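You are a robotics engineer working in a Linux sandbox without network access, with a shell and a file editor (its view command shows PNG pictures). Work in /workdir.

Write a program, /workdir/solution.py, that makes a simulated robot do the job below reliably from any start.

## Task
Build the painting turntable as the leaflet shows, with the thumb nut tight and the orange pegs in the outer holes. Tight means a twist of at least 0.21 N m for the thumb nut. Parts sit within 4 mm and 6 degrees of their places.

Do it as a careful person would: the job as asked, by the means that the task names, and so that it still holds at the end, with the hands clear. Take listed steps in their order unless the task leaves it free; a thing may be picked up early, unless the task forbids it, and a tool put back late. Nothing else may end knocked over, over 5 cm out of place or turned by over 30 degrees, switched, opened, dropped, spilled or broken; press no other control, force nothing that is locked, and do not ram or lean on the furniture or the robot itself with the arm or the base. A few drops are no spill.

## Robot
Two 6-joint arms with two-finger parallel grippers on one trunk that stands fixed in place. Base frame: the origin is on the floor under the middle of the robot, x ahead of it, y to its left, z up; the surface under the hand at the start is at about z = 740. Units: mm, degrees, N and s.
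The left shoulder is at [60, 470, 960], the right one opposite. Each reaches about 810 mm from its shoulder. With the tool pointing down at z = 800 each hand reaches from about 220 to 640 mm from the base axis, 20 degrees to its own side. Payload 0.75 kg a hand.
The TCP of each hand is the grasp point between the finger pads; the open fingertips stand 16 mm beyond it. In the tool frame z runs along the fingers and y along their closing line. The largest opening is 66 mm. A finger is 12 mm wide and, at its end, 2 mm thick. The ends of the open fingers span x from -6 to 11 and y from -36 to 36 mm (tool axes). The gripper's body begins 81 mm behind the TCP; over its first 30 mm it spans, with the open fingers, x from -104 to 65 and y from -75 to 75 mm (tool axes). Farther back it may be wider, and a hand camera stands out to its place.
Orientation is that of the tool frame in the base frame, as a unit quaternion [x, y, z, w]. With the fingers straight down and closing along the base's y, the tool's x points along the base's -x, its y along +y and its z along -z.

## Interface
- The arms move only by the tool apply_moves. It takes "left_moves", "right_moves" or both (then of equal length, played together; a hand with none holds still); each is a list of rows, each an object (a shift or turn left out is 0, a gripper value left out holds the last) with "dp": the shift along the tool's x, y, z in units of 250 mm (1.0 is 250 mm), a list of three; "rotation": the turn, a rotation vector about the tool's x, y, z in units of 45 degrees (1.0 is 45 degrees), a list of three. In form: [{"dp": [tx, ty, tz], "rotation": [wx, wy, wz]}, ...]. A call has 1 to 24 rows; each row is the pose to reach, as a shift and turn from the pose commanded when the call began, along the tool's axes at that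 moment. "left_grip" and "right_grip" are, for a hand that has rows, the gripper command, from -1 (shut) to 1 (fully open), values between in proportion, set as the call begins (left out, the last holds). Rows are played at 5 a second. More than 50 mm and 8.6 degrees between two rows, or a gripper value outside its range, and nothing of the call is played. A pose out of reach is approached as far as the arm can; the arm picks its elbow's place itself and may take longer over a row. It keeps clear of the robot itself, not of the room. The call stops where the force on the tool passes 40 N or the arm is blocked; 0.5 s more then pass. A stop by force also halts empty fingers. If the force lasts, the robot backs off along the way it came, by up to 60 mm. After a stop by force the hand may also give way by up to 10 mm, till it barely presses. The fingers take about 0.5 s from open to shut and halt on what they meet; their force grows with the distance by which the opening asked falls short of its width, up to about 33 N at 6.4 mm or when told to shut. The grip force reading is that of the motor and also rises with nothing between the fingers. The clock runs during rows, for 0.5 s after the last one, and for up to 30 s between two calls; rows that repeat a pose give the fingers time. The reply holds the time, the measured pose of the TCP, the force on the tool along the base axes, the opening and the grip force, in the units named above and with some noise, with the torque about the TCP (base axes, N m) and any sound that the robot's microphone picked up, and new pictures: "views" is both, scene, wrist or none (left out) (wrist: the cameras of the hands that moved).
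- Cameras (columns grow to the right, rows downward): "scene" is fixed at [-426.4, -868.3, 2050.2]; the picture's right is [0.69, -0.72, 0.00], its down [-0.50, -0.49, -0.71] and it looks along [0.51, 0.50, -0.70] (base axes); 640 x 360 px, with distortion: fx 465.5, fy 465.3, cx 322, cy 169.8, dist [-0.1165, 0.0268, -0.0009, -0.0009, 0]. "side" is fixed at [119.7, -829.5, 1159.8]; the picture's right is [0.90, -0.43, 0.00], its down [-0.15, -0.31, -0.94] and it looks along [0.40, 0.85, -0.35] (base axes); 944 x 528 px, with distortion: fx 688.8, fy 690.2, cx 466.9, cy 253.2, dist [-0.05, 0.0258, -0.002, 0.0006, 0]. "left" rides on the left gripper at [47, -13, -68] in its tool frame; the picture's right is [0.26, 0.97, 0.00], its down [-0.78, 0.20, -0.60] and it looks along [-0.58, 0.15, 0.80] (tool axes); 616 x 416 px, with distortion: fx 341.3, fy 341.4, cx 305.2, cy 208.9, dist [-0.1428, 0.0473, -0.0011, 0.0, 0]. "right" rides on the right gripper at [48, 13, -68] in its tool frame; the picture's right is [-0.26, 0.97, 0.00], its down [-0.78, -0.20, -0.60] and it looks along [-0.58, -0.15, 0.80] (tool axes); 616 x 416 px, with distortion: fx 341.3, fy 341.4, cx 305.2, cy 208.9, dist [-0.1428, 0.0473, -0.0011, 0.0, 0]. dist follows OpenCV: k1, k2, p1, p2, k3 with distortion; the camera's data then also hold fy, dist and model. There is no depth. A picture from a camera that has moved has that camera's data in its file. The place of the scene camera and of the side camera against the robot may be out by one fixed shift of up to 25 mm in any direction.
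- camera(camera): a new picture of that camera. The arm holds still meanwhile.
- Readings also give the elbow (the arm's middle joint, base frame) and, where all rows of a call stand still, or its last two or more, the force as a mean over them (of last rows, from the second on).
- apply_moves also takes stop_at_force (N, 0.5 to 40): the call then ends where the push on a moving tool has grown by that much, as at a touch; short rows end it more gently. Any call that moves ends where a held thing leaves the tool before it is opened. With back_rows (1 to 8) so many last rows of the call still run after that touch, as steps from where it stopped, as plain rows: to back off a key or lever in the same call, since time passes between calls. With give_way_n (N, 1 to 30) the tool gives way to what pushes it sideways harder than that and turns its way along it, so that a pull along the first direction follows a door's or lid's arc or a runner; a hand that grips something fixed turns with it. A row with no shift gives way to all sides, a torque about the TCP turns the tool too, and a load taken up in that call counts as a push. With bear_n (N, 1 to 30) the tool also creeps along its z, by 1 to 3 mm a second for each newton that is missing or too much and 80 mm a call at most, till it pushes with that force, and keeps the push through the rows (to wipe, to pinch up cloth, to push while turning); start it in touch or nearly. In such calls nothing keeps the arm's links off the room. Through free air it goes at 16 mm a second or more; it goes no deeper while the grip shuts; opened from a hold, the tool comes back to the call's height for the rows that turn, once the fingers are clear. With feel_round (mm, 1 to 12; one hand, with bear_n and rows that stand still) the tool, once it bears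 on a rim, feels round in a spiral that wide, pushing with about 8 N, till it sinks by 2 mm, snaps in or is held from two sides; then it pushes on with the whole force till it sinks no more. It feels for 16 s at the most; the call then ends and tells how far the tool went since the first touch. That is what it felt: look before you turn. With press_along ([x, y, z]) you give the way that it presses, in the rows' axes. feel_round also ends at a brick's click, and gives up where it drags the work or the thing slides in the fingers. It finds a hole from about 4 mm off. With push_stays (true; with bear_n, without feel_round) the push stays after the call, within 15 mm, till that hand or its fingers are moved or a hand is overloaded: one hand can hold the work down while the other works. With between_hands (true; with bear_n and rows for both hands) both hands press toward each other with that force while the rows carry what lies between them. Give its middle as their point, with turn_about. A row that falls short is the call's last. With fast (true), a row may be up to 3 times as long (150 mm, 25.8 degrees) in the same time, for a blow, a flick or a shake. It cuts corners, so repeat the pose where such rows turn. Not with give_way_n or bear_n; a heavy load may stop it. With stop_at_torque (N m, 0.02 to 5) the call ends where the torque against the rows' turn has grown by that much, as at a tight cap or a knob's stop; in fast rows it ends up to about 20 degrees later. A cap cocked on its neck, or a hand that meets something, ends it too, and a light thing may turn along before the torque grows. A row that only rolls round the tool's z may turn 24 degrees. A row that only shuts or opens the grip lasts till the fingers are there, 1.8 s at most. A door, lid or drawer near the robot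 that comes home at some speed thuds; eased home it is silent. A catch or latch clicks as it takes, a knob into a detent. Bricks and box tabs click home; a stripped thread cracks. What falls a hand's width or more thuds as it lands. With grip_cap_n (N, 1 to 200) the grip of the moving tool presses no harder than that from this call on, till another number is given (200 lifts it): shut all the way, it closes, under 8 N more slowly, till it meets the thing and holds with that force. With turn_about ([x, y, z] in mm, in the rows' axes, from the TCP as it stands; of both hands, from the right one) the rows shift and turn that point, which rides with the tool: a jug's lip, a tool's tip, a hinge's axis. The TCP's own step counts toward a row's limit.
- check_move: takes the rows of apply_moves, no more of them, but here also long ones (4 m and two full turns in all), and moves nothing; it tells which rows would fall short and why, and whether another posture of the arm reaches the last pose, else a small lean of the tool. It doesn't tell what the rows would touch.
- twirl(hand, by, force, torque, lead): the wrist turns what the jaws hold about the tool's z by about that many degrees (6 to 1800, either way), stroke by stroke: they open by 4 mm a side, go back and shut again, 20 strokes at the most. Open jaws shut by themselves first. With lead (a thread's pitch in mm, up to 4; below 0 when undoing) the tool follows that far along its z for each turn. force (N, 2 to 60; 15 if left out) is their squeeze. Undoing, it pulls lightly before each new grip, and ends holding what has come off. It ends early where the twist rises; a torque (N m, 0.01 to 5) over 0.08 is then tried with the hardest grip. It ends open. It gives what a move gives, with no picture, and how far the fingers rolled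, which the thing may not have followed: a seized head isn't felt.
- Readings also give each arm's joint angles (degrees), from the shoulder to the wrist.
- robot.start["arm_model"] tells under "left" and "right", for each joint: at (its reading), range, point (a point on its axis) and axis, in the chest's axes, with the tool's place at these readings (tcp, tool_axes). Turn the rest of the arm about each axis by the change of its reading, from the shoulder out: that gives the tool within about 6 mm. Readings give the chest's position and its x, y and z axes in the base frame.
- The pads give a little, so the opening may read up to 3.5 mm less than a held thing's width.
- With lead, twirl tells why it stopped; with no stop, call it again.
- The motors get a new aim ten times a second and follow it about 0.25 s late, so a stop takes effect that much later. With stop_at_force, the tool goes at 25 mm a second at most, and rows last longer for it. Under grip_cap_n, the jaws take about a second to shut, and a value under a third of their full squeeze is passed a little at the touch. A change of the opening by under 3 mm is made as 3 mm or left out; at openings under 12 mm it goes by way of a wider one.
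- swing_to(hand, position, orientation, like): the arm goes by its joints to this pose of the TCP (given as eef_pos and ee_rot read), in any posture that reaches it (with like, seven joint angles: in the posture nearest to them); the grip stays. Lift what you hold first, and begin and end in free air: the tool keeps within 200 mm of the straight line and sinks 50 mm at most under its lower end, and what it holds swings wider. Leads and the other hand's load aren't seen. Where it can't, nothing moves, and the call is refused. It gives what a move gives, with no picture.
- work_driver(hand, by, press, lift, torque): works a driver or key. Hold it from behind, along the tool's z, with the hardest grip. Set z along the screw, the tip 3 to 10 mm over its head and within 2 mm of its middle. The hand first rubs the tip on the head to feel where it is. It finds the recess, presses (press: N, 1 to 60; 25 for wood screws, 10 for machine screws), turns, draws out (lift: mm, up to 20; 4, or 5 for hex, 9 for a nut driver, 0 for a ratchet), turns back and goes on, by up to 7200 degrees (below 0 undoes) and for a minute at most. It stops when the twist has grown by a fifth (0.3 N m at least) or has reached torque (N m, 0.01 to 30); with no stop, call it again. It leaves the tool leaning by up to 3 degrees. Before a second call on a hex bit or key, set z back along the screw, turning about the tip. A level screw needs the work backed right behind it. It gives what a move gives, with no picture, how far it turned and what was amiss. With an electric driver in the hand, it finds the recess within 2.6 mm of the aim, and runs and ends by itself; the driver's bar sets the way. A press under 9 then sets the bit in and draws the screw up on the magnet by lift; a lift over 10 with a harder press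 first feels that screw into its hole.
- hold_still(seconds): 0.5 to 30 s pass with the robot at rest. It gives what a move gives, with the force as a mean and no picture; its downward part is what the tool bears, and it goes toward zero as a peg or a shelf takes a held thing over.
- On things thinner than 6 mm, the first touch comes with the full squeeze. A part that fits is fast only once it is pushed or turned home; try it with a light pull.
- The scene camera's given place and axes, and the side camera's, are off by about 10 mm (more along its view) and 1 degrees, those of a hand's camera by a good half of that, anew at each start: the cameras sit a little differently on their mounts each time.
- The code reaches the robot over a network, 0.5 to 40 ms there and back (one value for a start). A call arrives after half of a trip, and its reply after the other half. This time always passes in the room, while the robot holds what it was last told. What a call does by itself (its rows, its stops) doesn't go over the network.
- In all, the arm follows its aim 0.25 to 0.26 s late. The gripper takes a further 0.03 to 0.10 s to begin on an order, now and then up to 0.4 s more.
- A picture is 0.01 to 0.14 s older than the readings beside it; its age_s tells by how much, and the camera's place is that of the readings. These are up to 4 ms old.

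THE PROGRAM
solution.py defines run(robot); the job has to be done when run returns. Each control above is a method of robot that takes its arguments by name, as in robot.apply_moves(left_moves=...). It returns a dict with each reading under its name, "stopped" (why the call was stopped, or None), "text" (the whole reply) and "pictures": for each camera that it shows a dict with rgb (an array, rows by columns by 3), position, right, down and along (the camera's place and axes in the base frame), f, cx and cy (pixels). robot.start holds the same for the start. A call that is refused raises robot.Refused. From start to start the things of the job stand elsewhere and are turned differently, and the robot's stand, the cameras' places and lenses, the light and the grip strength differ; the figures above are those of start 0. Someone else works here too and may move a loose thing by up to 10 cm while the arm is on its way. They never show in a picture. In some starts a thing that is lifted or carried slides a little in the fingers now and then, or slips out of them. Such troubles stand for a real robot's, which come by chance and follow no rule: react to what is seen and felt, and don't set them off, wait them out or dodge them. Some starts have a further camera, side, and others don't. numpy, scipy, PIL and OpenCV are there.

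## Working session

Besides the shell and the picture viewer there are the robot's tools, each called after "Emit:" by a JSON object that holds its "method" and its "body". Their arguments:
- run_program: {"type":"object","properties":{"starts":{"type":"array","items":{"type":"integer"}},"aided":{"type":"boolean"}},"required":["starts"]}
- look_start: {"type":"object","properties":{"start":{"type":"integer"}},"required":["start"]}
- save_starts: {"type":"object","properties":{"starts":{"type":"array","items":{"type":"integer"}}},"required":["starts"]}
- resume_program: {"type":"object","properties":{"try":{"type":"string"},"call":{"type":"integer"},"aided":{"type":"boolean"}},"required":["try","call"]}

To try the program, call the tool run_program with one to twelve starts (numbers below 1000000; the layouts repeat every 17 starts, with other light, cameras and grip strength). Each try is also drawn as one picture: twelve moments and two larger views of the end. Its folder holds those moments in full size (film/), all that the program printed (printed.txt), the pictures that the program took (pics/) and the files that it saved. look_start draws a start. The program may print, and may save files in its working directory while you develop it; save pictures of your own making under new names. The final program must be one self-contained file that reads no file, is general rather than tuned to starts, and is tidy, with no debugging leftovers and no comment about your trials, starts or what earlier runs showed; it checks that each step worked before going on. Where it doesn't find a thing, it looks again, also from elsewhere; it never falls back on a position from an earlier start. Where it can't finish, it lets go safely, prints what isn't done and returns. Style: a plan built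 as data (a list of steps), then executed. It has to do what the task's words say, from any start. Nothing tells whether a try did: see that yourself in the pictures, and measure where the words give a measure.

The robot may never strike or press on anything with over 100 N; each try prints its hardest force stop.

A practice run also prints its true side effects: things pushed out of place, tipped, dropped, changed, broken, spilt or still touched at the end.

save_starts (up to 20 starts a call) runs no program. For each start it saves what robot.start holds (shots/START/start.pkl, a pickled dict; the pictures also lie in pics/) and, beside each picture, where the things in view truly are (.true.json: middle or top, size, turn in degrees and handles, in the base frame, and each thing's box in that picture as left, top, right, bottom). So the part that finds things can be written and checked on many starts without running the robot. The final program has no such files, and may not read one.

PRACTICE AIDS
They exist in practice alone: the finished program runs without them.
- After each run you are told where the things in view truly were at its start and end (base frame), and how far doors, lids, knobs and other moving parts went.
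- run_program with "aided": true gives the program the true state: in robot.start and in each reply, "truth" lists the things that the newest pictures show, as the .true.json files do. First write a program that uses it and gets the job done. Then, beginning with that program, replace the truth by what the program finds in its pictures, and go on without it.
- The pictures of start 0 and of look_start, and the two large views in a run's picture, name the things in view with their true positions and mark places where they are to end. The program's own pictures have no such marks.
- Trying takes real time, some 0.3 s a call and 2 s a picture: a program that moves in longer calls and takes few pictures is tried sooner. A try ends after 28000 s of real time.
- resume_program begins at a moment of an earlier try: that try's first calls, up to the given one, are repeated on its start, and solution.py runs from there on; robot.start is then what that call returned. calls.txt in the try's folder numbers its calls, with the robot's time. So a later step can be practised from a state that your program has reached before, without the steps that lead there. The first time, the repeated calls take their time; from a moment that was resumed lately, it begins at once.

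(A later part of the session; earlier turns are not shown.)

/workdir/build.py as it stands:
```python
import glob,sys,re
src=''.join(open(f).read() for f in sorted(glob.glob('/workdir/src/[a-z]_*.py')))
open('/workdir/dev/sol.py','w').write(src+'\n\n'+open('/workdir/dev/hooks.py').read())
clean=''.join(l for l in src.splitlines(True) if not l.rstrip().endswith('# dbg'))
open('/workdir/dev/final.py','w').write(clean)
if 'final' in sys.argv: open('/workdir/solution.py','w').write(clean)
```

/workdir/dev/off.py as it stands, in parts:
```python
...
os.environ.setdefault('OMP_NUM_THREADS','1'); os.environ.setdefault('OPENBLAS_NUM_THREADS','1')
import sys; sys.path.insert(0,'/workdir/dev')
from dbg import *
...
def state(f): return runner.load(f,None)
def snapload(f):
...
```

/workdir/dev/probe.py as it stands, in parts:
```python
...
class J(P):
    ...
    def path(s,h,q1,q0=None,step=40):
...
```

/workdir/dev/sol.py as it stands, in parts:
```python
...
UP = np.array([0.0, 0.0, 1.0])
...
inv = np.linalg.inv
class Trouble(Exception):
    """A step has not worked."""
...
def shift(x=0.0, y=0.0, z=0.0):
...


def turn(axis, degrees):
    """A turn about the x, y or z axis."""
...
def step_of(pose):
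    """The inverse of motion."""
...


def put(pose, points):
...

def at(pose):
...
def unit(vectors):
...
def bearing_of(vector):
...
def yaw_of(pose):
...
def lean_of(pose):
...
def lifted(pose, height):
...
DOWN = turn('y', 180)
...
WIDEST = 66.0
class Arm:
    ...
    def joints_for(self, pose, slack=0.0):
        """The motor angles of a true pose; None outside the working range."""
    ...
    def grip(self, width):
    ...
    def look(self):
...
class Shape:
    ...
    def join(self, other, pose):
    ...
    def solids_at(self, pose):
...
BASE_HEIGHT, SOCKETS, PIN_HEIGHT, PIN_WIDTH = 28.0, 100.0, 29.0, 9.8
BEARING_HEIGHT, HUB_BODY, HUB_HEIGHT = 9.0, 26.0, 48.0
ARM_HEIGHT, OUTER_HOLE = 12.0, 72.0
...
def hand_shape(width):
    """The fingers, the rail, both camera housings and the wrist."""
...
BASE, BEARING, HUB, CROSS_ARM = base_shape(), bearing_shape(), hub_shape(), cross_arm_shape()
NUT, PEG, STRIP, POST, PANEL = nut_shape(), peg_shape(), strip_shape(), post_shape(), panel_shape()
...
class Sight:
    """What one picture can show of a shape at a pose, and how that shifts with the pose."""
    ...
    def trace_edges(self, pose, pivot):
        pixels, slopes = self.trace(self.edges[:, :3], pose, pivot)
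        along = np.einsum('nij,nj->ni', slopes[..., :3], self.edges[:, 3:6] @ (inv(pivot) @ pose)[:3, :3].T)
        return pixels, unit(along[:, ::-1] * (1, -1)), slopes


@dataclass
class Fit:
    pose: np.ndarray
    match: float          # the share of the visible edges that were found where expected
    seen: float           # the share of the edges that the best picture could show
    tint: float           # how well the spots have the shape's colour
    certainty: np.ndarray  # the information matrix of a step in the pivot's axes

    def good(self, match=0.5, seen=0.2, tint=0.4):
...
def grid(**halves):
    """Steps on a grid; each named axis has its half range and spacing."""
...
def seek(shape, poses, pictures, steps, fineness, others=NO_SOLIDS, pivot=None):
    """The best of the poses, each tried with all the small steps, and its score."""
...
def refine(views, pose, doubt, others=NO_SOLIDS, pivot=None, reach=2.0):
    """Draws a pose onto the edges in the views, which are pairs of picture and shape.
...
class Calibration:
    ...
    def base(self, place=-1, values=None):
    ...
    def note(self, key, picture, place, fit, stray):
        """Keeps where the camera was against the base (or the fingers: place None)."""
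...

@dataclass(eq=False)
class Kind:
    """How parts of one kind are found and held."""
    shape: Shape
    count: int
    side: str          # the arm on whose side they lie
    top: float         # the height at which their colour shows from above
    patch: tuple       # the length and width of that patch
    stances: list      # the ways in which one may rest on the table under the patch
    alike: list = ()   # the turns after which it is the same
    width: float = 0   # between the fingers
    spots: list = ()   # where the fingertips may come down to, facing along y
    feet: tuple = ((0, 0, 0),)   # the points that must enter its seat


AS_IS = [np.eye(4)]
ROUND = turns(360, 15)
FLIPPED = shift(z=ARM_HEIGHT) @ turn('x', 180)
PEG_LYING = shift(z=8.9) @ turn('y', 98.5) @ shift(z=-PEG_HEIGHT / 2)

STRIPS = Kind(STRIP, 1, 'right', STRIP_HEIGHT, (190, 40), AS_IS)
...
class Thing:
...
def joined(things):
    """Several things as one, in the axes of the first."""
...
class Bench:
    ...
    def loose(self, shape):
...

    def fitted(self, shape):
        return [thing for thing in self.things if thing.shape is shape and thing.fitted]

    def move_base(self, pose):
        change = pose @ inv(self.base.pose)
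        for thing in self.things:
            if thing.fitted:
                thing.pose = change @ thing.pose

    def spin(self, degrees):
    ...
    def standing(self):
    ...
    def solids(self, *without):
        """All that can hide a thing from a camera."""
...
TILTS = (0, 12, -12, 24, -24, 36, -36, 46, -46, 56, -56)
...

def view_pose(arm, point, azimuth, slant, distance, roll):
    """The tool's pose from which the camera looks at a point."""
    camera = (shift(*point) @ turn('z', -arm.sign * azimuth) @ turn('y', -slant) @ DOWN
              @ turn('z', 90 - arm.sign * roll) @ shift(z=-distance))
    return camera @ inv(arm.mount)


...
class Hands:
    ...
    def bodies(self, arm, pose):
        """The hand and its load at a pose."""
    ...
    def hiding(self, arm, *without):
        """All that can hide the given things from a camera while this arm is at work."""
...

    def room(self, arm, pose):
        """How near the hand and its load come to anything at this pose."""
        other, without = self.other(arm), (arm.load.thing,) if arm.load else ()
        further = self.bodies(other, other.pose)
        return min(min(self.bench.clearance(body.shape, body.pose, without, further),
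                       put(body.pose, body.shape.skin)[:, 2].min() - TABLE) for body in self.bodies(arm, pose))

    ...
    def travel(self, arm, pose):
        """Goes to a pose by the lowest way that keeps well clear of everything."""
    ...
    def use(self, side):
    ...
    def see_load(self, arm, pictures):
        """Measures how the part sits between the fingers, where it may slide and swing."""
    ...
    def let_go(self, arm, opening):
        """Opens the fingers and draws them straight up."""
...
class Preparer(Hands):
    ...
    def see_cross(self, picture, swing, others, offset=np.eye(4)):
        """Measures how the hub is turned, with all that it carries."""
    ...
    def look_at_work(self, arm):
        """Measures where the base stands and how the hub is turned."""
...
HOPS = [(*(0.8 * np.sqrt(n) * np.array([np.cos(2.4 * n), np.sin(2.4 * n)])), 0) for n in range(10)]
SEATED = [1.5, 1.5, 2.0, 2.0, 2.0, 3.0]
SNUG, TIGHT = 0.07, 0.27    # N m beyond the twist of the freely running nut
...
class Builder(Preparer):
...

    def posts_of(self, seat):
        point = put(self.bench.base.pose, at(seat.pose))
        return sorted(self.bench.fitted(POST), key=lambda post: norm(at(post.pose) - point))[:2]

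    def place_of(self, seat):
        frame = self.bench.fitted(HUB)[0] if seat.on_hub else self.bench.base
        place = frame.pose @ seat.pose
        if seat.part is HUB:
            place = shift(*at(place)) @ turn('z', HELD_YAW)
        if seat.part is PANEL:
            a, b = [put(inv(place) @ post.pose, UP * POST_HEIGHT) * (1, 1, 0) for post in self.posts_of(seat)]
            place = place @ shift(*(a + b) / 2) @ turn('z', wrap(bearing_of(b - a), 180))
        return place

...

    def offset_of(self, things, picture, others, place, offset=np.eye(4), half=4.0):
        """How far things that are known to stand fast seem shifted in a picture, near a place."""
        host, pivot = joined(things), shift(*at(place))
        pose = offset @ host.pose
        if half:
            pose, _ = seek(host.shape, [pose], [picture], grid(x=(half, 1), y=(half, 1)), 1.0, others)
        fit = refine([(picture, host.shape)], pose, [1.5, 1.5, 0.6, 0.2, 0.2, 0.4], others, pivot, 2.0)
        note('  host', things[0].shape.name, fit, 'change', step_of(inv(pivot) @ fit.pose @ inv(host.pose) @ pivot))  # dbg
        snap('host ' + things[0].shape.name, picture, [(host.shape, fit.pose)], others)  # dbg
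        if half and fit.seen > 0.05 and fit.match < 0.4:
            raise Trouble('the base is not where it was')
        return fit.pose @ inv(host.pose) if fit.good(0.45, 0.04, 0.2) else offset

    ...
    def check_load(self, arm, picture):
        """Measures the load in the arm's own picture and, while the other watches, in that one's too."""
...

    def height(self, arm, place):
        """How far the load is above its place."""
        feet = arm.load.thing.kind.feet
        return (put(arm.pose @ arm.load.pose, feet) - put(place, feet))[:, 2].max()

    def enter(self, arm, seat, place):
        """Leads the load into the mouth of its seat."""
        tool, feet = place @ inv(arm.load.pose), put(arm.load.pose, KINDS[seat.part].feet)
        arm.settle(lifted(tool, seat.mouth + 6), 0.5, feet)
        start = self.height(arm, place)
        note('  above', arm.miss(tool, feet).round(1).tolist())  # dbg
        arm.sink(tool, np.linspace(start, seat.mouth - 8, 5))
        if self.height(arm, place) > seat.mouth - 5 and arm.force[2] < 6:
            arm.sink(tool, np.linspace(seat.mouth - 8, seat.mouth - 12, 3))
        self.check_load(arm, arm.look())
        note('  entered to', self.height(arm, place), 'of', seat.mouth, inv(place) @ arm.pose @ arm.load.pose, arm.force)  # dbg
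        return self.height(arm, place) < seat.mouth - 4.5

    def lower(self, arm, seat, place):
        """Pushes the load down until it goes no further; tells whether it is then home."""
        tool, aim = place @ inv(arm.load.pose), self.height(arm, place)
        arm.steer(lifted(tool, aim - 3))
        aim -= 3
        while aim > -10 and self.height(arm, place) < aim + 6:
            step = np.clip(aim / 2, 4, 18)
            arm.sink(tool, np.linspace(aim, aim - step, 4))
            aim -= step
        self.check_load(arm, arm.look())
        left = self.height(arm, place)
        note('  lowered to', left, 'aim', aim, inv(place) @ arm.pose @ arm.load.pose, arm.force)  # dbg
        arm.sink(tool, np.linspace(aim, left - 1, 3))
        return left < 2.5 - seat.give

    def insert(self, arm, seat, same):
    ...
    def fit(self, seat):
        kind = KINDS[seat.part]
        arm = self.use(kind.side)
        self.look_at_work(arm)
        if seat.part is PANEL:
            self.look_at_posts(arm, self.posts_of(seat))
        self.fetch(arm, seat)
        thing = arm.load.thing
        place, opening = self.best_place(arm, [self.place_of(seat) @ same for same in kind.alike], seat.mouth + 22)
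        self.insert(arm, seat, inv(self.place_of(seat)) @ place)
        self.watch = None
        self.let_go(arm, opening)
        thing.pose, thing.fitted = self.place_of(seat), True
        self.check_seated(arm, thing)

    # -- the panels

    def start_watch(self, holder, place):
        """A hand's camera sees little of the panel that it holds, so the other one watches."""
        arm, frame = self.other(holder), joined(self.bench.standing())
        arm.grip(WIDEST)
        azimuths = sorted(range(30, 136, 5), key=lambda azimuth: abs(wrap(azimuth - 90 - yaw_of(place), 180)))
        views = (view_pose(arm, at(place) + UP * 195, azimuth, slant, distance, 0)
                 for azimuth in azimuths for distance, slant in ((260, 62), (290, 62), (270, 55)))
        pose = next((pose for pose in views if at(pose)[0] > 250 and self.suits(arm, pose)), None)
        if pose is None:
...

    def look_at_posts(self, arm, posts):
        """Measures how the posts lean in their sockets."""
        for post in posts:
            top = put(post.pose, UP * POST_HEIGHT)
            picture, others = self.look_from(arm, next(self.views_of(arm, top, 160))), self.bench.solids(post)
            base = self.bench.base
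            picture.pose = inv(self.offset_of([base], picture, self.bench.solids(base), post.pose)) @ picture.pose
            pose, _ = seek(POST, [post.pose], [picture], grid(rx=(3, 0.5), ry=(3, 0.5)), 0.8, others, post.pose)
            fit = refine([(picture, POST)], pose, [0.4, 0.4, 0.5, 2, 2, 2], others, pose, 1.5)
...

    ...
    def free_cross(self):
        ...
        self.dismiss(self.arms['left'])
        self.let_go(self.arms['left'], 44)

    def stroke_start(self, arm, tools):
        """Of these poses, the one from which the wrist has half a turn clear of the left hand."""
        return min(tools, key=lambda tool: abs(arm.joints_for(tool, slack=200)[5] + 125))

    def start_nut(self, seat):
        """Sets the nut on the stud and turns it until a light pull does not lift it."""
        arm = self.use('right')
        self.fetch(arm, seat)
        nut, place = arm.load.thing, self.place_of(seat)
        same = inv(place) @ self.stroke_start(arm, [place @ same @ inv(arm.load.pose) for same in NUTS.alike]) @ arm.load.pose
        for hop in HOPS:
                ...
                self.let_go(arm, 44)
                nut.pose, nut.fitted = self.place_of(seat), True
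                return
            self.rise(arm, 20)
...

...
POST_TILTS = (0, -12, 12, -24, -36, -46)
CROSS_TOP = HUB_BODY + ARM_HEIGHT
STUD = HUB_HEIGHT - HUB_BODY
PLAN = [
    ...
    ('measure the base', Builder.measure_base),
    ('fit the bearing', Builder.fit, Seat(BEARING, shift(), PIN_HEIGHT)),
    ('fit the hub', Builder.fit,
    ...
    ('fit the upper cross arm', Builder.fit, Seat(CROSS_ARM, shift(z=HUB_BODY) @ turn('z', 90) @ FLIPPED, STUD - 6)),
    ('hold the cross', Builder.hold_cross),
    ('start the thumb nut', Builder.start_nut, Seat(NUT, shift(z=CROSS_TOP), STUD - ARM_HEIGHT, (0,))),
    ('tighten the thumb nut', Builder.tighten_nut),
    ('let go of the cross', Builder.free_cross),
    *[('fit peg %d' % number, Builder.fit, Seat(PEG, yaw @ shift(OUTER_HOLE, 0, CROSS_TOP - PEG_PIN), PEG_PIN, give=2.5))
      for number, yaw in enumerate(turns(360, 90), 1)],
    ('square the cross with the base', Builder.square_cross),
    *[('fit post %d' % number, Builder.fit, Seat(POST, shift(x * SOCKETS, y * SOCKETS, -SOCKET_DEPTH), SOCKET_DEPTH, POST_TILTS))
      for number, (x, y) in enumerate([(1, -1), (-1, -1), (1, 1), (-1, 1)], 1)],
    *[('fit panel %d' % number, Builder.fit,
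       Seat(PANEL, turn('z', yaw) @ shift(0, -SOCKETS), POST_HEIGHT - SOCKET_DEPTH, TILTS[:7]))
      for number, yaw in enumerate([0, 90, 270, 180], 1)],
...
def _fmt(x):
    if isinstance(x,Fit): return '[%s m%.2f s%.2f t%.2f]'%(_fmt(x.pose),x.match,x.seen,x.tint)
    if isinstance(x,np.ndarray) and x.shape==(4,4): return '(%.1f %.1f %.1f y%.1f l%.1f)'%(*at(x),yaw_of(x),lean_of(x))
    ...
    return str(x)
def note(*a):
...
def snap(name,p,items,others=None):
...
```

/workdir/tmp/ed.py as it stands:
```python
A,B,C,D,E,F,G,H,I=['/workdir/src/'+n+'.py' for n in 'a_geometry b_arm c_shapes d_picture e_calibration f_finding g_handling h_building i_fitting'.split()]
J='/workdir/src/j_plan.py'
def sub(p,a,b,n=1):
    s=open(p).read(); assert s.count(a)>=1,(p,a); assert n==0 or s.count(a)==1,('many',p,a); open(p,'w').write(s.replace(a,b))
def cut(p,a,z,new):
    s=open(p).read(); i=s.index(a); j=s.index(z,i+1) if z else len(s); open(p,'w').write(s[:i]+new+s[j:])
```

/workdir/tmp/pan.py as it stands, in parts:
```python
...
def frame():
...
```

View /workdir/tmp/m.png

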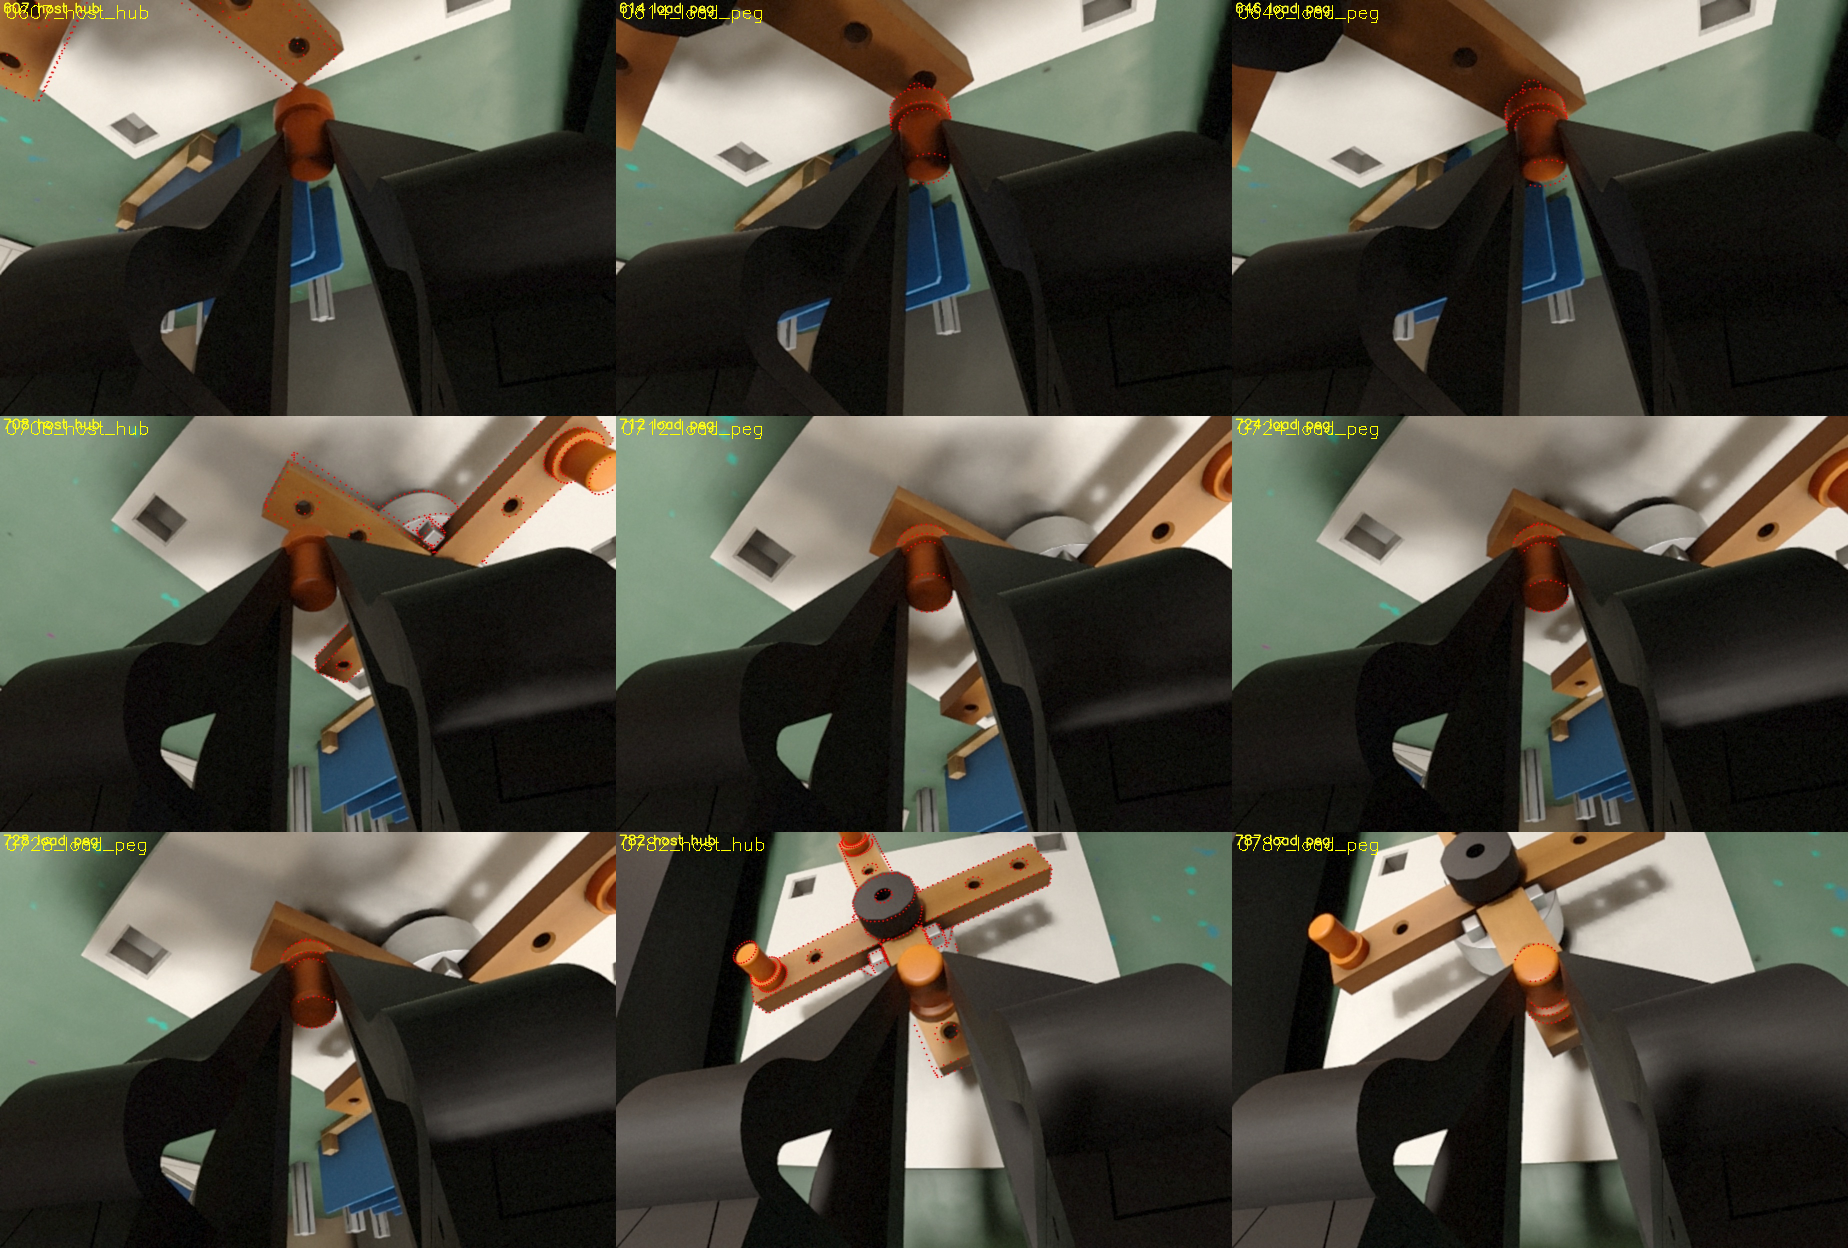

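```bash
cd /workdir; cat > tmp/pegtest.py <<'E'
import sys; sys.path.insert(0,'/workdir/dev')
from off import *
import glob
R='/workdir/runs/044_start5/'
def bar_fit(p,bar,place,axis,others,dips):
    tip=axis@turn('z',bearing_of(at(place)-at(axis))-yaw_of(axis))@shift(z=15)
    poses=[tip@turn('y',a)@inv(tip)@bar for a in dips]
    pivot=shift(*at(place))
    pose,sc=seek(CROSS_ARM,poses,[p],grid(x=(5,1),y=(5,1),rz=(2,2)),1.0,others,pivot)
    return refine([(p,CROSS_ARM)],pose,[2,2,.6 if len(dips)==1 else 2,.5,.5,2],others,pivot,1.5)
for st,calls in ((13,[607,614,617,624,627,632,635,639,642,646,650]),(14,[674,679,684]),(15,[708,712,715,720,724,728,782,787,792]),(16,[818,822,827])):
    b=state(glob.glob(R+'state_%d_*'%st)[0]); bench=b.bench
    for c in calls:
        p,items,_=snapload(R+'snaps/%04d_load_peg.pkl'%c); peg=items[0][1]
        hand=hand_shape(12); extra=np.vstack([hand.solids_at(p.tool),PEG.solids_at(peg)])
        hover=at(peg)[2]>825
        turning=bench.turning(); loose=bench.loose(PEG)
        if hover: b.see_cross(p,8,np.vstack([bench.solids(*turning,*loose),extra]))
        bars=bench.fitted(CROSS_ARM)
        bar,side=min(((x,s) for x in bars for s in (-1,1)),key=lambda e:norm(put(e[0].pose,[72*e[1],0,0])-at(peg)))
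        seat=(FLIPPED if bar.pose[2,2]<0 else np.eye(4))@shift(72*side,0,2)
        place=bar.pose@seat
        others=np.vstack([bench.solids(bar,*loose),extra])
        fit=bar_fit(p,bar.pose,place,bench.base.pose,others,[0] if hover else [0,2,4,6,8])
        print(c,'hover' if hover else '     ','m%.2f s%.2f t%.2f'%(fit.match,fit.seen,fit.tint),'hole',at(fit.pose@seat).round(1),'lean %.1f'%lean_of(fit.pose@seat),'peg rel',(at(peg)-at(fit.pose@seat)).round(1))
E
python3 tmp/pegtest.py
```

```text
607 hover m0.92 s0.20 t0.15 hole [315.9 116.7 805.6] lean 0.1 peg rel [ 1.5  1.  30.1]
614       m0.79 s0.25 t0.00 hole [316.2 118.3 802.1] lean 4.0 peg rel [3.7 2.9 9.7]
617 hover m0.91 s0.20 t0.00 hole [316.  116.3 805.6] lean 0.1 peg rel [ 3.4  3.2 26.4]
624       m0.80 s0.25 t0.00 hole [317.  118.5 802.6] lean 2.1 peg rel [ 3.3  1.9 10.1]
627 hover m0.90 s0.20 t0.00 hole [317.  116.8 805.7] lean 0.1 peg rel [ 2.9  3.1 26.4]
632       m0.82 s0.25 t0.00 hole [316.4 118.2 802.3] lean 3.9 peg rel [ 4.1  1.5 10.3]
635 hover m0.91 s0.20 t0.01 hole [316.6 116.8 805.6] lean 0.1 peg rel [ 2.6  2.9 25.9]
639       m0.84 s0.24 t0.00 hole [316.7 118.6 802.6] lean 2.1 peg rel [ 4.5  3.6 10.1]
642 hover m0.89 s0.20 t0.00 hole [316.8 116.8 805.7] lean 0.1 peg rel [ 3.2  4.3 24.9]
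646       m0.88 s0.27 t0.00 hole [317.2 118.1 804.7] lean 2.0 peg rel [-0.2 -0.1  2.8]
650       m0.83 s0.26 t0.00 hole [319.  117.3 804.3] lean 0.2 peg rel [ 0.2  1.7 -0.8]
674 hover m0.93 s0.34 t0.00 hole [261.2  35.  805.3] lean 0.0 peg rel [ 3.6 -2.2 27.3]
679       m0.65 s0.27 t0.75 hole [256.7  32.1 805.1] lean 0.0 peg rel [4.6 1.6 2.8]
684       m0.98 s0.23 t0.00 hole [260.3  35.8 800.6] lean 3.9 peg rel [ 0.2  0.6 -0. ]
708 hover m0.82 s0.36 t0.73 hole [347.9 -24.6 805.1] lean 0.1 peg rel [-1.1  0.6 32. ]
712       m0.95 s0.20 t0.00 hole [348.6 -24.9 800.5] lean 3.8 peg rel [-3.4  0.1  9.1]
715       m0.44 s0.27 t0.71 hole [345.7 -26.2 805.2] lean 0.1 peg rel [2.6 4.  3.9]
720 hover m0.83 s0.36 t0.63 hole [349.2 -23.8 805.1] lean 0.1 peg rel [-2.5  1.3 26.6]
724       m0.42 s0.25 t0.75 hole [345.  -22.6 799.9] lean 4.0 peg rel [ 0.6 -1.5  8.6]
728       m0.93 s0.22 t0.00 hole [352.  -24.7 801.8] lean 2.2 peg rel [-2.8  1.8  3.2]
782 hover m0.91 s0.43 t0.94 hole [351.2 -23.5 805.2] lean 0.1 peg rel [-1.9  0.7 26.3]
787       m0.89 s0.32 t0.93 hole [351.3 -24.2 803. ] lean 2.1 peg rel [-2.5  0.1  3.4]
792       m0.89 s0.31 t0.86 hole [348.2 -26.5 802.1] lean 2.0 peg rel [-0.9  3.5 -8.1]
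818 hover m0.87 s0.21 t0.00 hole [403.4  61.4 805.2] lean 0.1 peg rel [-2.7  1.9 31.4]
822       m0.88 s0.25 t0.00 hole [403.9  60.7 803.4] lean 2.1 peg rel [0.6 1.4 6.3]
827       m0.93 s0.25 t0.00 hole [403.8  60.7 803. ] lean 2.3 peg rel [ 2.5  2.9 -3.5]
```

```bash
cd /workdir; cat > tmp/pegtest.py <<'E'
import sys; sys.path.insert(0,'/workdir/dev')
from off import *
import glob
R='/workdir/runs/044_start5/'
BAR=joined([Thing(CROSS_ARM,np.eye(4))]).shape
def bar_fit(p,bar,place,axis,others,dip):
    tip=axis@turn('z',bearing_of(at(place)-at(axis))-yaw_of(axis))@shift(z=15)
    pose=tip@turn('y',np.degrees(dip/72))@inv(tip)@bar
    pivot=shift(*at(place))
    pose,sc=seek(BAR,[pose],[p],grid(x=(6,1),y=(6,1),rz=(3,1.5)),1.0,others,pivot)
    return refine([(p,BAR)],pose,[2,2,1.5,1.5,1.5,2],others,pivot,1.5),sc
for st,calls in ((13,[607,614,617,624,627,632,635,639,642,646,650]),(14,[674,679,684]),(15,[708,712,715,720,724,728,782,787,792]),(16,[818,822,827])):
    b=state(glob.glob(R+'state_%d_*'%st)[0]); bench=b.bench
    for c in calls:
        p,items,_=snapload(R+'snaps/%04d_load_peg.pkl'%c); peg=items[0][1]
        hand=hand_shape(12); extra=np.vstack([hand.solids_at(p.tool),PEG.solids_at(peg)])
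        hover=at(peg)[2]>825
        turning=bench.turning(); loose=bench.loose(PEG)
        if hover: b.see_cross(p,8,np.vstack([bench.solids(*turning,*loose),extra]))
        bars=bench.fitted(CROSS_ARM)
        bar,side=min(((x,s) for x in bars for s in (-1,1)),key=lambda e:norm(put(e[0].pose,[72*e[1],0,0])-at(peg)))
        seat=(FLIPPED if bar.pose[2,2]<0 else np.eye(4))@shift(72*side,0,2)
        place=bar.pose@seat
        others=np.vstack([bench.solids(bar,*loose),extra])
        h=at(peg)[2]-at(place)[2]
        out=[]
        for dip in ([0] if hover else [max(0,-h),max(0,9.3-h)]):
            fit,sc=bar_fit(p,bar.pose,place,bench.base.pose,others,dip)
            out.append('sc%.2f m%.2f s%.2f lean %.1f rel %s'%(sc,fit.match,fit.seen,lean_of(fit.pose@seat),put(inv(fit.pose@seat),at(peg)).round(1)))
        print(c,'h%.1f'%h,' | '.join(out))
E
python3 tmp/pegtest.py
```

```text
607 h30.6 sc0.50 m0.91 s0.20 lean 0.3 rel [ 1.1 -1.9 29.5]
614 h6.6 sc0.42 m0.76 s0.25 lean 0.5 rel [ 3.5 -5.1  7.6] | sc0.45 m0.78 s0.25 lean 3.1 rel [ 1.7 -4.4  9.4]
617 h26.8 sc0.52 m0.93 s0.20 lean 0.4 rel [ 2.8 -4.4 25.8]
624 h7.4 sc0.41 m0.74 s0.25 lean 0.6 rel [ 2.4 -4.4  8.3] | sc0.46 m0.78 s0.25 lean 2.3 rel [ 0.9 -3.8  9.8]
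627 h26.9 sc0.49 m0.91 s0.20 lean 0.2 rel [ 2.8 -3.9 25.8]
632 h7.5 sc0.43 m0.79 s0.24 lean 0.6 rel [ 1.8 -5.1  8.6] | sc0.47 m0.76 s0.25 lean 2.3 rel [ 0.6 -4.6  9.8]
635 h26.3 sc0.50 m0.92 s0.20 lean 0.5 rel [ 2.7 -3.5 25.4]
639 h7.6 sc0.44 m0.81 s0.24 lean 0.4 rel [ 3.7 -5.9  8.5] | sc0.46 m0.83 s0.24 lean 2.2 rel [ 2.2 -5.3 10. ]
642 h25.4 sc0.51 m0.88 s0.19 lean 0.5 rel [ 4.1 -4.5 24.2]
646 h2.3 sc0.50 m0.85 s0.26 lean 0.9 rel [ 0.5 -0.   2.2] | sc0.39 m0.51 s0.27 lean 5.6 rel [-0.5  3.   8.6]
650 h-1.7 sc0.51 m0.86 s0.27 lean 2.7 rel [0.4 0.  0.2] | sc0.34 m0.67 s0.31 lean 9.0 rel [-6.2  2.2  4.7]
674 h27.4 sc0.55 m0.94 s0.34 lean 0.1 rel [-3.2  2.7 27.2]
679 h2.7 sc0.51 m0.98 s0.24 lean 0.1 rel [-0.2 -0.7  3. ] | sc0.45 m0.95 s0.23 lean 6.9 rel [1.1 0.3 9.5]
684 h-4.6 sc0.51 m0.98 s0.23 lean 3.5 rel [-0.4 -0.6  0. ] | sc0.42 m0.97 s0.21 lean 10.8 rel [-0.5  1.3  9.6]
708 h31.9 sc0.46 m0.83 s0.36 lean 0.5 rel [ 1.   1.  32.1]
712 h4.5 sc0.43 m0.92 s0.19 lean 2.3 rel [1.8 1.7 4.8] | sc0.49 m0.95 s0.20 lean 3.2 rel [1.4 3.2 9. ]
715 h3.9 sc0.42 m0.74 s0.22 lean 0.5 rel [3.3 0.7 4. ] | sc0.39 m0.87 s0.24 lean 4.5 rel [3.3 2.3 8.3]
720 h26.5 sc0.43 m0.82 s0.36 lean 0.5 rel [ 2.   2.1 26.6]
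724 h3.3 sc0.48 m0.94 s0.20 lean 0.6 rel [0.6 2.9 3.5] | sc0.40 m0.78 s0.21 lean 4.5 rel [-0.   5.7  9.1]
728 h-0.1 sc0.43 m0.76 s0.21 lean 1.0 rel [3.1 0.8 0.1] | sc0.25 m0.91 s0.23 lean 5.0 rel [1.9 4.9 8.4]
782 h26.3 sc0.58 m0.92 s0.44 lean 0.4 rel [ 1.2  1.7 26.5]
787 h1.3 sc0.46 m0.91 s0.32 lean 0.7 rel [1.6 2.3 1.8] | sc0.49 m0.85 s0.31 lean 7.2 rel [-0.1  2.4  7.7]
792 h-11.2 sc0.35 m0.56 s0.30 lean 8.4 rel [-0.7 -0.6  0.8] | sc0.24 m0.40 s0.32 lean 16.7 rel [9.9 4.3 7.4]
818 h31.5 sc0.48 m0.87 s0.21 lean 0.2 rel [ 2.2 -2.3 31.4]
822 h4.5 sc0.48 m0.86 s0.24 lean 0.7 rel [-1.5 -1.6  5.6] | sc0.48 m0.88 s0.26 lean 3.9 rel [ 0.5 -0.8  7.2]
827 h-5.6 sc0.53 m0.92 s0.25 lean 4.4 rel [-1.8 -1.6 -2.2] | sc0.31 m0.57 s0.27 lean 11.3 rel [1.9 4.3 8.5]
```

```bash
cd /workdir; ls runs/*/snaps/*watch*.jpg | tail -8; cat > tmp/t.py <<'E'
import sys; sys.path.insert(0,'/workdir/dev')
from off import *
b=state('/workdir/runs/046_start4/state_5_190.pkl'); a=b.arms['left']
for roll in (0,90,180):
    p=view_pose(a,np.array([330,45,815.]),70,62,180,roll); print(roll,at(p).round(),p[:3,2].round(2),p[:3,0].round(2),a.joints_for(p))
E
python3 tmp/t.py
```

```text
runs/036_start5/snaps/0455_watchdown.jpg
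runs/036_start5/snaps/0459_watchadopt.jpg
runs/037_start5/snaps/0327_watch.jpg
runs/037_start5/snaps/0375_watch.jpg
runs/041_start5/snaps/0381_watch.jpg
runs/041_start5/snaps/0429_watch.jpg
runs/042_start5/snaps/0469_watch.jpg
runs/042_start5/snaps/0519_watch.jpg
0 [306. 128. 866.] [ 0.15 -0.41 -0.9 ] [-0.05  0.91 -0.42] [-51.1   11.01 120.05 -16.19  27.38  50.54]
90 [304. 132. 857.] [-0.31 -0.87 -0.38] [-0.94  0.33  0.04] [-28.88  29.49 120.33 -82.73  68.21  55.59]
180 [294. 128. 858.] [ 0.34 -0.93  0.15] [-0.29  0.04  0.95] [ -43.73   45.92  139.01 -149.94  104.6    18.17]
```

```bash
cd /workdir; cat > tmp/e5.py <<'E'
import sys; sys.path.insert(0,'/workdir/tmp')
from ed import *
sub(G,'''def view_pose(arm, point, azimuth, slant, distance, roll):
    """The tool's pose from which the camera looks at a point."""
    camera = (shift(*point) @ turn('z', -arm.sign * azimuth) @ turn('y', -slant) @ DOWN
              @ turn('z', 90 - arm.sign * roll) @ shift(z=-distance))
''','''def view_pose(arm, point, azimuth, slant, distance, roll, pitch=0.0):
    """The tool's pose from which the camera sees a point, pitch degrees away from the fingers."""
    camera = (shift(*point) @ turn('z', -arm.sign * azimuth) @ turn('y', -slant) @ DOWN
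              @ turn('z', 90 - arm.sign * roll) @ shift(z=-distance) @ turn('x', -pitch))
''')
sub(G,'''    def room(self, arm, pose):
        """How near the hand and its load come to anything at this pose."""
        other, without = self.other(arm), (arm.load.thing,) if arm.load else ()
        further = self.bodies(other, other.pose)
''','''    def room(self, arm, pose, further=()):
        """How near the hand and its load come to anything at this pose."""
        other = self.other(arm)
        without = [hand.load.thing for hand in (arm, other) if hand.load]
        further = [*self.bodies(other, other.pose), *further]
''')
sub(D,'''        return pixels, unit(along[:, ::-1] * (1, -1)), slopes
''','''        return pixels, unit(along[:, ::-1] * (1, -1)), slopes

    def sharpness(self, pose, frame):
        """How well a shift in the frame's xz plane would show, in its worst direction."""
        if len(self.edges) < 5:
            return 0.0
        _, normals, slopes = self.trace_edges(pose, frame)
        rows = np.einsum('ni,nij->nj', normals, slopes)[:, [0, 2]]
        return np.linalg.eigvalsh((rows.T * self.weights) @ rows)[0]
''')
cut(I,"@dataclass(eq=False)\nclass Seat:","    def posts_of(self, seat):",'''@dataclass(eq=False)
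class Seat:
    """Where a part belongs."""
    part: Shape
    host: tuple        # the kind of part that takes it, and which one of those
    pose: np.ndarray   # in the host's axes
    mouth: float       # how far above its place it begins to enter
    tilts: tuple = TILTS
    push: float = 10.0  # how far beyond its place the hand aims, to push it home


class Builder(Preparer):
    """Fits the parts."""

    watch = None   # while one camera watches the other hand: the correction of its pose

    def host_of(self, seat):
        return self.bench.fitted(seat.host[0])[seat.host[1]]

''')
sub(I,'''        frame = self.bench.fitted(HUB)[0] if seat.on_hub else self.bench.base
        place = frame.pose @ seat.pose
''','''        place = self.host_of(seat).pose @ seat.pose
''')
cut(I,"    def offset_of(","    def height(self, arm, place):",'''    # -- measuring the load and its seat

    def offset_of(self, things, picture, others, place, offset=np.eye(4), half=4.0, doubt=STANDING):
        """How far things seem shifted in a picture, near a place."""
        host, pivot = joined(things), shift(*at(place))
        pose = offset @ host.pose
        if half:
            steps = grid(x=(half, 1), y=(half, 1), rz=(doubt[5] // 1.5 * 1.5, 1.5))
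            pose, _ = seek(host.shape, [pose], [picture], steps, 1.0, others, pivot)
        fit = refine([(picture, host.shape)], pose, doubt, others, pivot, 2.0)
        note('  host', picture.arm.side, things[0].shape.name, fit, 'change', step_of(inv(pivot) @ fit.pose @ inv(host.pose) @ pivot))  # dbg
        snap('host ' + things[0].shape.name, picture, [(host.shape, fit.pose)], others)  # dbg
        if half and fit.seen > 0.05 and fit.match < 0.4:
            raise Trouble('the %s is not where it was' % things[0].shape.name)
        return fit.pose @ inv(host.pose) if fit.good(0.45, 0.04, 0.2) else offset

    def landmarks(self, seat):
        return [self.host_of(seat)] if seat.part is PEG else self.bench.standing()

    def see_host(self, arm, seat, picture):
        """Measures what the load goes onto; returns how far the seat seems out of its place."""
        marks, turning = self.landmarks(seat), self.bench.turning()
        if seat.part is PEG:
            self.see_cross(picture, 8, self.hiding(arm, *turning)) if picture.arm is not arm else None
            return self.offset_of(marks, picture, self.hiding(arm, *marks), self.place_of(seat), doubt=SWINGING)
        offset = self.offset_of(marks, picture, self.hiding(arm, *marks), self.place_of(seat))
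        if seat.host[0] is HUB and self.bench.fitted(CROSS_ARM):
            others = self.hiding(arm, *turning)
            self.see_cross(picture, 8, others, offset)
            offset = self.offset_of(turning, picture, others, self.place_of(seat), offset, 0.0)
        return offset

    def start_watch(self, holder, seat, place):
        """A camera judges the depth of its own hand's load badly, so the other one watches."""
        arm, load, marks = self.other(holder), holder.load, joined(self.landmarks(seat))
        arm.grip(WIDEST)
        picture, lowered = arm.look(), place @ inv(load.pose)
        scenes = [(marks.shape, marks.pose, self.hiding(holder, *self.landmarks(seat)))]
        scenes += [(seat.part, tool @ load.pose, np.r_[self.bench.solids(load.thing), holder.hand.solids_at(tool)])
                   for tool in (holder.pose, lowered)]

        def worth(tool):
            picture.pose = tool @ arm.mount
            return min(Sight(picture, shape, pose, others).sharpness(pose, holder.pose) for shape, pose, others in scenes)
        point = at(place) + UP * (seat.mouth + 10)
        views = [view_pose(arm, point, azimuth, slant, distance, 0, 16) for azimuth in range(15, 166, 15)
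                 for slant in (68, 56, 44) for distance in (170, 220, 280)]
        views = [tool for tool in views if arm.joints_for(tool, slack=-2.0) is not None
                 and self.room(arm, tool, self.bodies(holder, lowered)) > 28]
        if not views:
            raise Trouble('there is no view of the %s' % seat.part.name)
        self.travel(arm, max(views, key=worth))
        note('  watch', arm.pose, worth(arm.pose), len(views))  # dbg
        self.watch = np.eye(4)

    def watched(self, arm):
        """The other camera's picture, set to agree with this arm's; none if it does not watch."""
        if self.watch is None:
            return []
        picture = self.other(arm).look()
        picture.pose = self.watch @ picture.pose
        return [picture]

    def line_up(self, arm, seat, same):
        """Measures the load and its seat; returns the pose that the load must get."""
        pictures = [arm.look()] + ([] if self.watch is None else [self.other(arm).look()])
        offsets = [self.see_host(arm, seat, picture) for picture in pictures[::-1]]
        if pictures[1:]:
            self.watch = offsets[1] @ inv(offsets[0])
            pictures[1].pose = self.watch @ pictures[1].pose
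        self.see_load(arm, pictures)
        return offsets[-1] @ self.place_of(seat) @ same

    def peg_is_in(self, arm, seat):
        """The cross dips under a peg that has missed its hole, so its height there tells too little."""
        picture, bar, place = self.watched(arm)[0], self.host_of(seat), self.place_of(seat)
        middle = shift(*at(self.bench.fitted(HUB)[0].pose)) @ turn('z', bearing_of(at(place) - at(bar.pose)))
        dips = [middle @ turn('y', angle) @ inv(middle) for angle in np.arange(0, 9, 1.5)]
        shape, others = joined([bar]).shape, self.hiding(arm, bar)
        pose, _ = seek(shape, [dip @ bar.pose for dip in dips], [picture],
                       grid(x=(3, 1), y=(3, 1), rz=(3, 1)), 1.0, others, middle)
        fit = refine([(picture, shape)], pose, SEATED, others, place, 1.5)
        place, others = fit.pose @ seat.pose, self.hiding(arm, arm.load.thing, bar)
        pose, score = seek(PEG, [lifted(place, height) for height in range(0, 13, 3)], [picture],
                           grid(x=(2, 1), y=(2, 1), z=(1.5, 0.75)), 1.0, others)
        note('  peg in?', fit, 'peg', put(inv(place), at(pose)), score)  # dbg
        snap('peg in', picture, [(shape, fit.pose), (PEG, pose)], others)  # dbg
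        return fit.good(0.5, 0.1) and at(pose)[2] - at(place)[2] < 5

    # -- putting the load in

''')
sub(I,"        self.check_load(arm, arm.look())\n","        self.see_load(arm, [arm.look()] + self.watched(arm))\n",0)
sub(I,"while aim > -10 and self.height","while aim > -seat.push and self.height")
sub(I,"return left < 2.5 - seat.give","return left < 2.5 and (seat.part is not PEG or self.peg_is_in(arm, seat))")
sub(I,"""        if seat.part is PANEL:
            self.start_watch(arm, self.place_of(seat))
""","""        if seat.part in (PEG, POST, PANEL):
            self.start_watch(arm, seat, self.place_of(seat) @ same)
""")
cut(I,"    # -- the panels\n","    def look_at_posts(","    # -- the panels\n\n")
sub(I,"SEATED = [1.5","STANDING = [1.5, 1.5, 0.6, 0.2, 0.2, 0.4]\nSWINGING = [2.0, 2.0, 0.6, 0.3, 0.3, 2.0]\nSEATED = [1.5")
sub(I,'''        self.let_go(self.arms['left'], 44)
''','''        self.let_go(self.arms['left'], 44)

    def measure_cross(self):
        """The arms have some play, so each is measured for itself once the nut has clamped them."""
        arm = self.use('right')
        self.look_at_work(arm)
        picture, axis = arm.look(), self.bench.base.pose
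        for bar in self.bench.fitted(CROSS_ARM):
            others = self.bench.solids(bar)
            change = self.offset_of([bar], picture, others, bar.pose, doubt=SWINGING)
            bar.pose = axis @ turn('z', yaw_of(change)) @ inv(axis) @ bar.pose
''')
cut(J,"    ('fit the bearing'","    ('hold the cross'",'''    ('fit the bearing', Builder.fit, Seat(BEARING, ON_BASE, shift(), PIN_HEIGHT)),
    ('fit the hub', Builder.fit, Seat(HUB, ON_BASE, shift(z=BEARING_HEIGHT), PIN_HEIGHT - BEARING_HEIGHT)),
    ('fit the lower cross arm', Builder.fit, Seat(CROSS_ARM, ON_HUB, shift(z=HUB_BODY), STUD)),
    ('fit the upper cross arm', Builder.fit,
     Seat(CROSS_ARM, ON_HUB, shift(z=HUB_BODY) @ turn('z', 90) @ FLIPPED, STUD - ARM_HEIGHT / 2)),
''')
sub(J,"Seat(NUT, shift(z=CROSS_TOP), STUD - ARM_HEIGHT, (0,))","Seat(NUT, ON_HUB, shift(z=HUB_BODY + ARM_HEIGHT), STUD - ARM_HEIGHT, (0,))")
sub(J,"CROSS_TOP = HUB_BODY + ARM_HEIGHT\n","ON_BASE, ON_HUB = (BASE, 0), (HUB, 0)\n")
cut(J,"    *[('fit peg","    ('square the cross",'''    ('measure the cross', Builder.measure_cross),
    *[('fit peg %d' % number, Builder.fit,
       Seat(PEG, (CROSS_ARM, bar), (FLIPPED if bar else shift()) @ shift(end * OUTER_HOLE, 0, ARM_HEIGHT - PEG_PIN),
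            PEG_PIN, push=2.0))
      for number, (bar, end) in enumerate(itertools.product((0, 1), (1, -1)), 1)],
''')
sub(J,"Seat(POST, shift","Seat(POST, ON_BASE, shift")
sub(J,"Seat(PANEL, turn","Seat(PANEL, ON_BASE, turn")
sub(F,'''    def fitted(self, shape):
        return [thing for thing in self.things if thing.shape is shape and thing.fitted]
''','''    def fitted(self, shape):
        """In the order in which they were fitted."""
        return [thing for thing in self.things if thing.shape is shape and thing.fitted]

    def add_fitted(self, thing, pose):
        self.things.remove(thing)
        self.things.append(thing)
        thing.pose, thing.fitted = pose, True
''')
sub(I,"        thing.pose, thing.fitted = self.place_of(seat), True\n","        self.bench.add_fitted(thing, self.place_of(seat))\n")
sub(I,"                nut.pose, nut.fitted = self.place_of(seat), True\n","                self.bench.add_fitted(nut, self.place_of(seat))\n")
E
python3 tmp/e5.py; python3 build.py; cat > tmp/t.py <<'E'
import sys; sys.path.insert(0,'/workdir/dev')
from off import *
b=state('/workdir/runs/046_start4/state_5_190.pkl'); a=b.arms['left']
P=np.array([330,45,815.])
p=view_pose(a,P,70,62,180,0,16); c=p@a.mount; l=put(inv(c),P); print(l[:2]/l[2]*341+(305,208),p[:3,2])
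E
python3 tmp/t.py
```

```text
[305.   110.22] [ 0.23 -0.62 -0.75]
```

```bash
cd /workdir; python3 - <<'E'
import sys; sys.path.insert(0,'/workdir/tmp')
from ed import *
sub(I,"            self.see_cross(picture, 8, self.hiding(arm, *turning)) if picture.arm is not arm else None\n","            if picture.arm is not arm:\n                self.see_cross(picture, 8, self.hiding(arm, *turning))\n")
E
python3 build.py; echo '{"tries":3}' > dev/cfg.json
```

```text
(no output)
```

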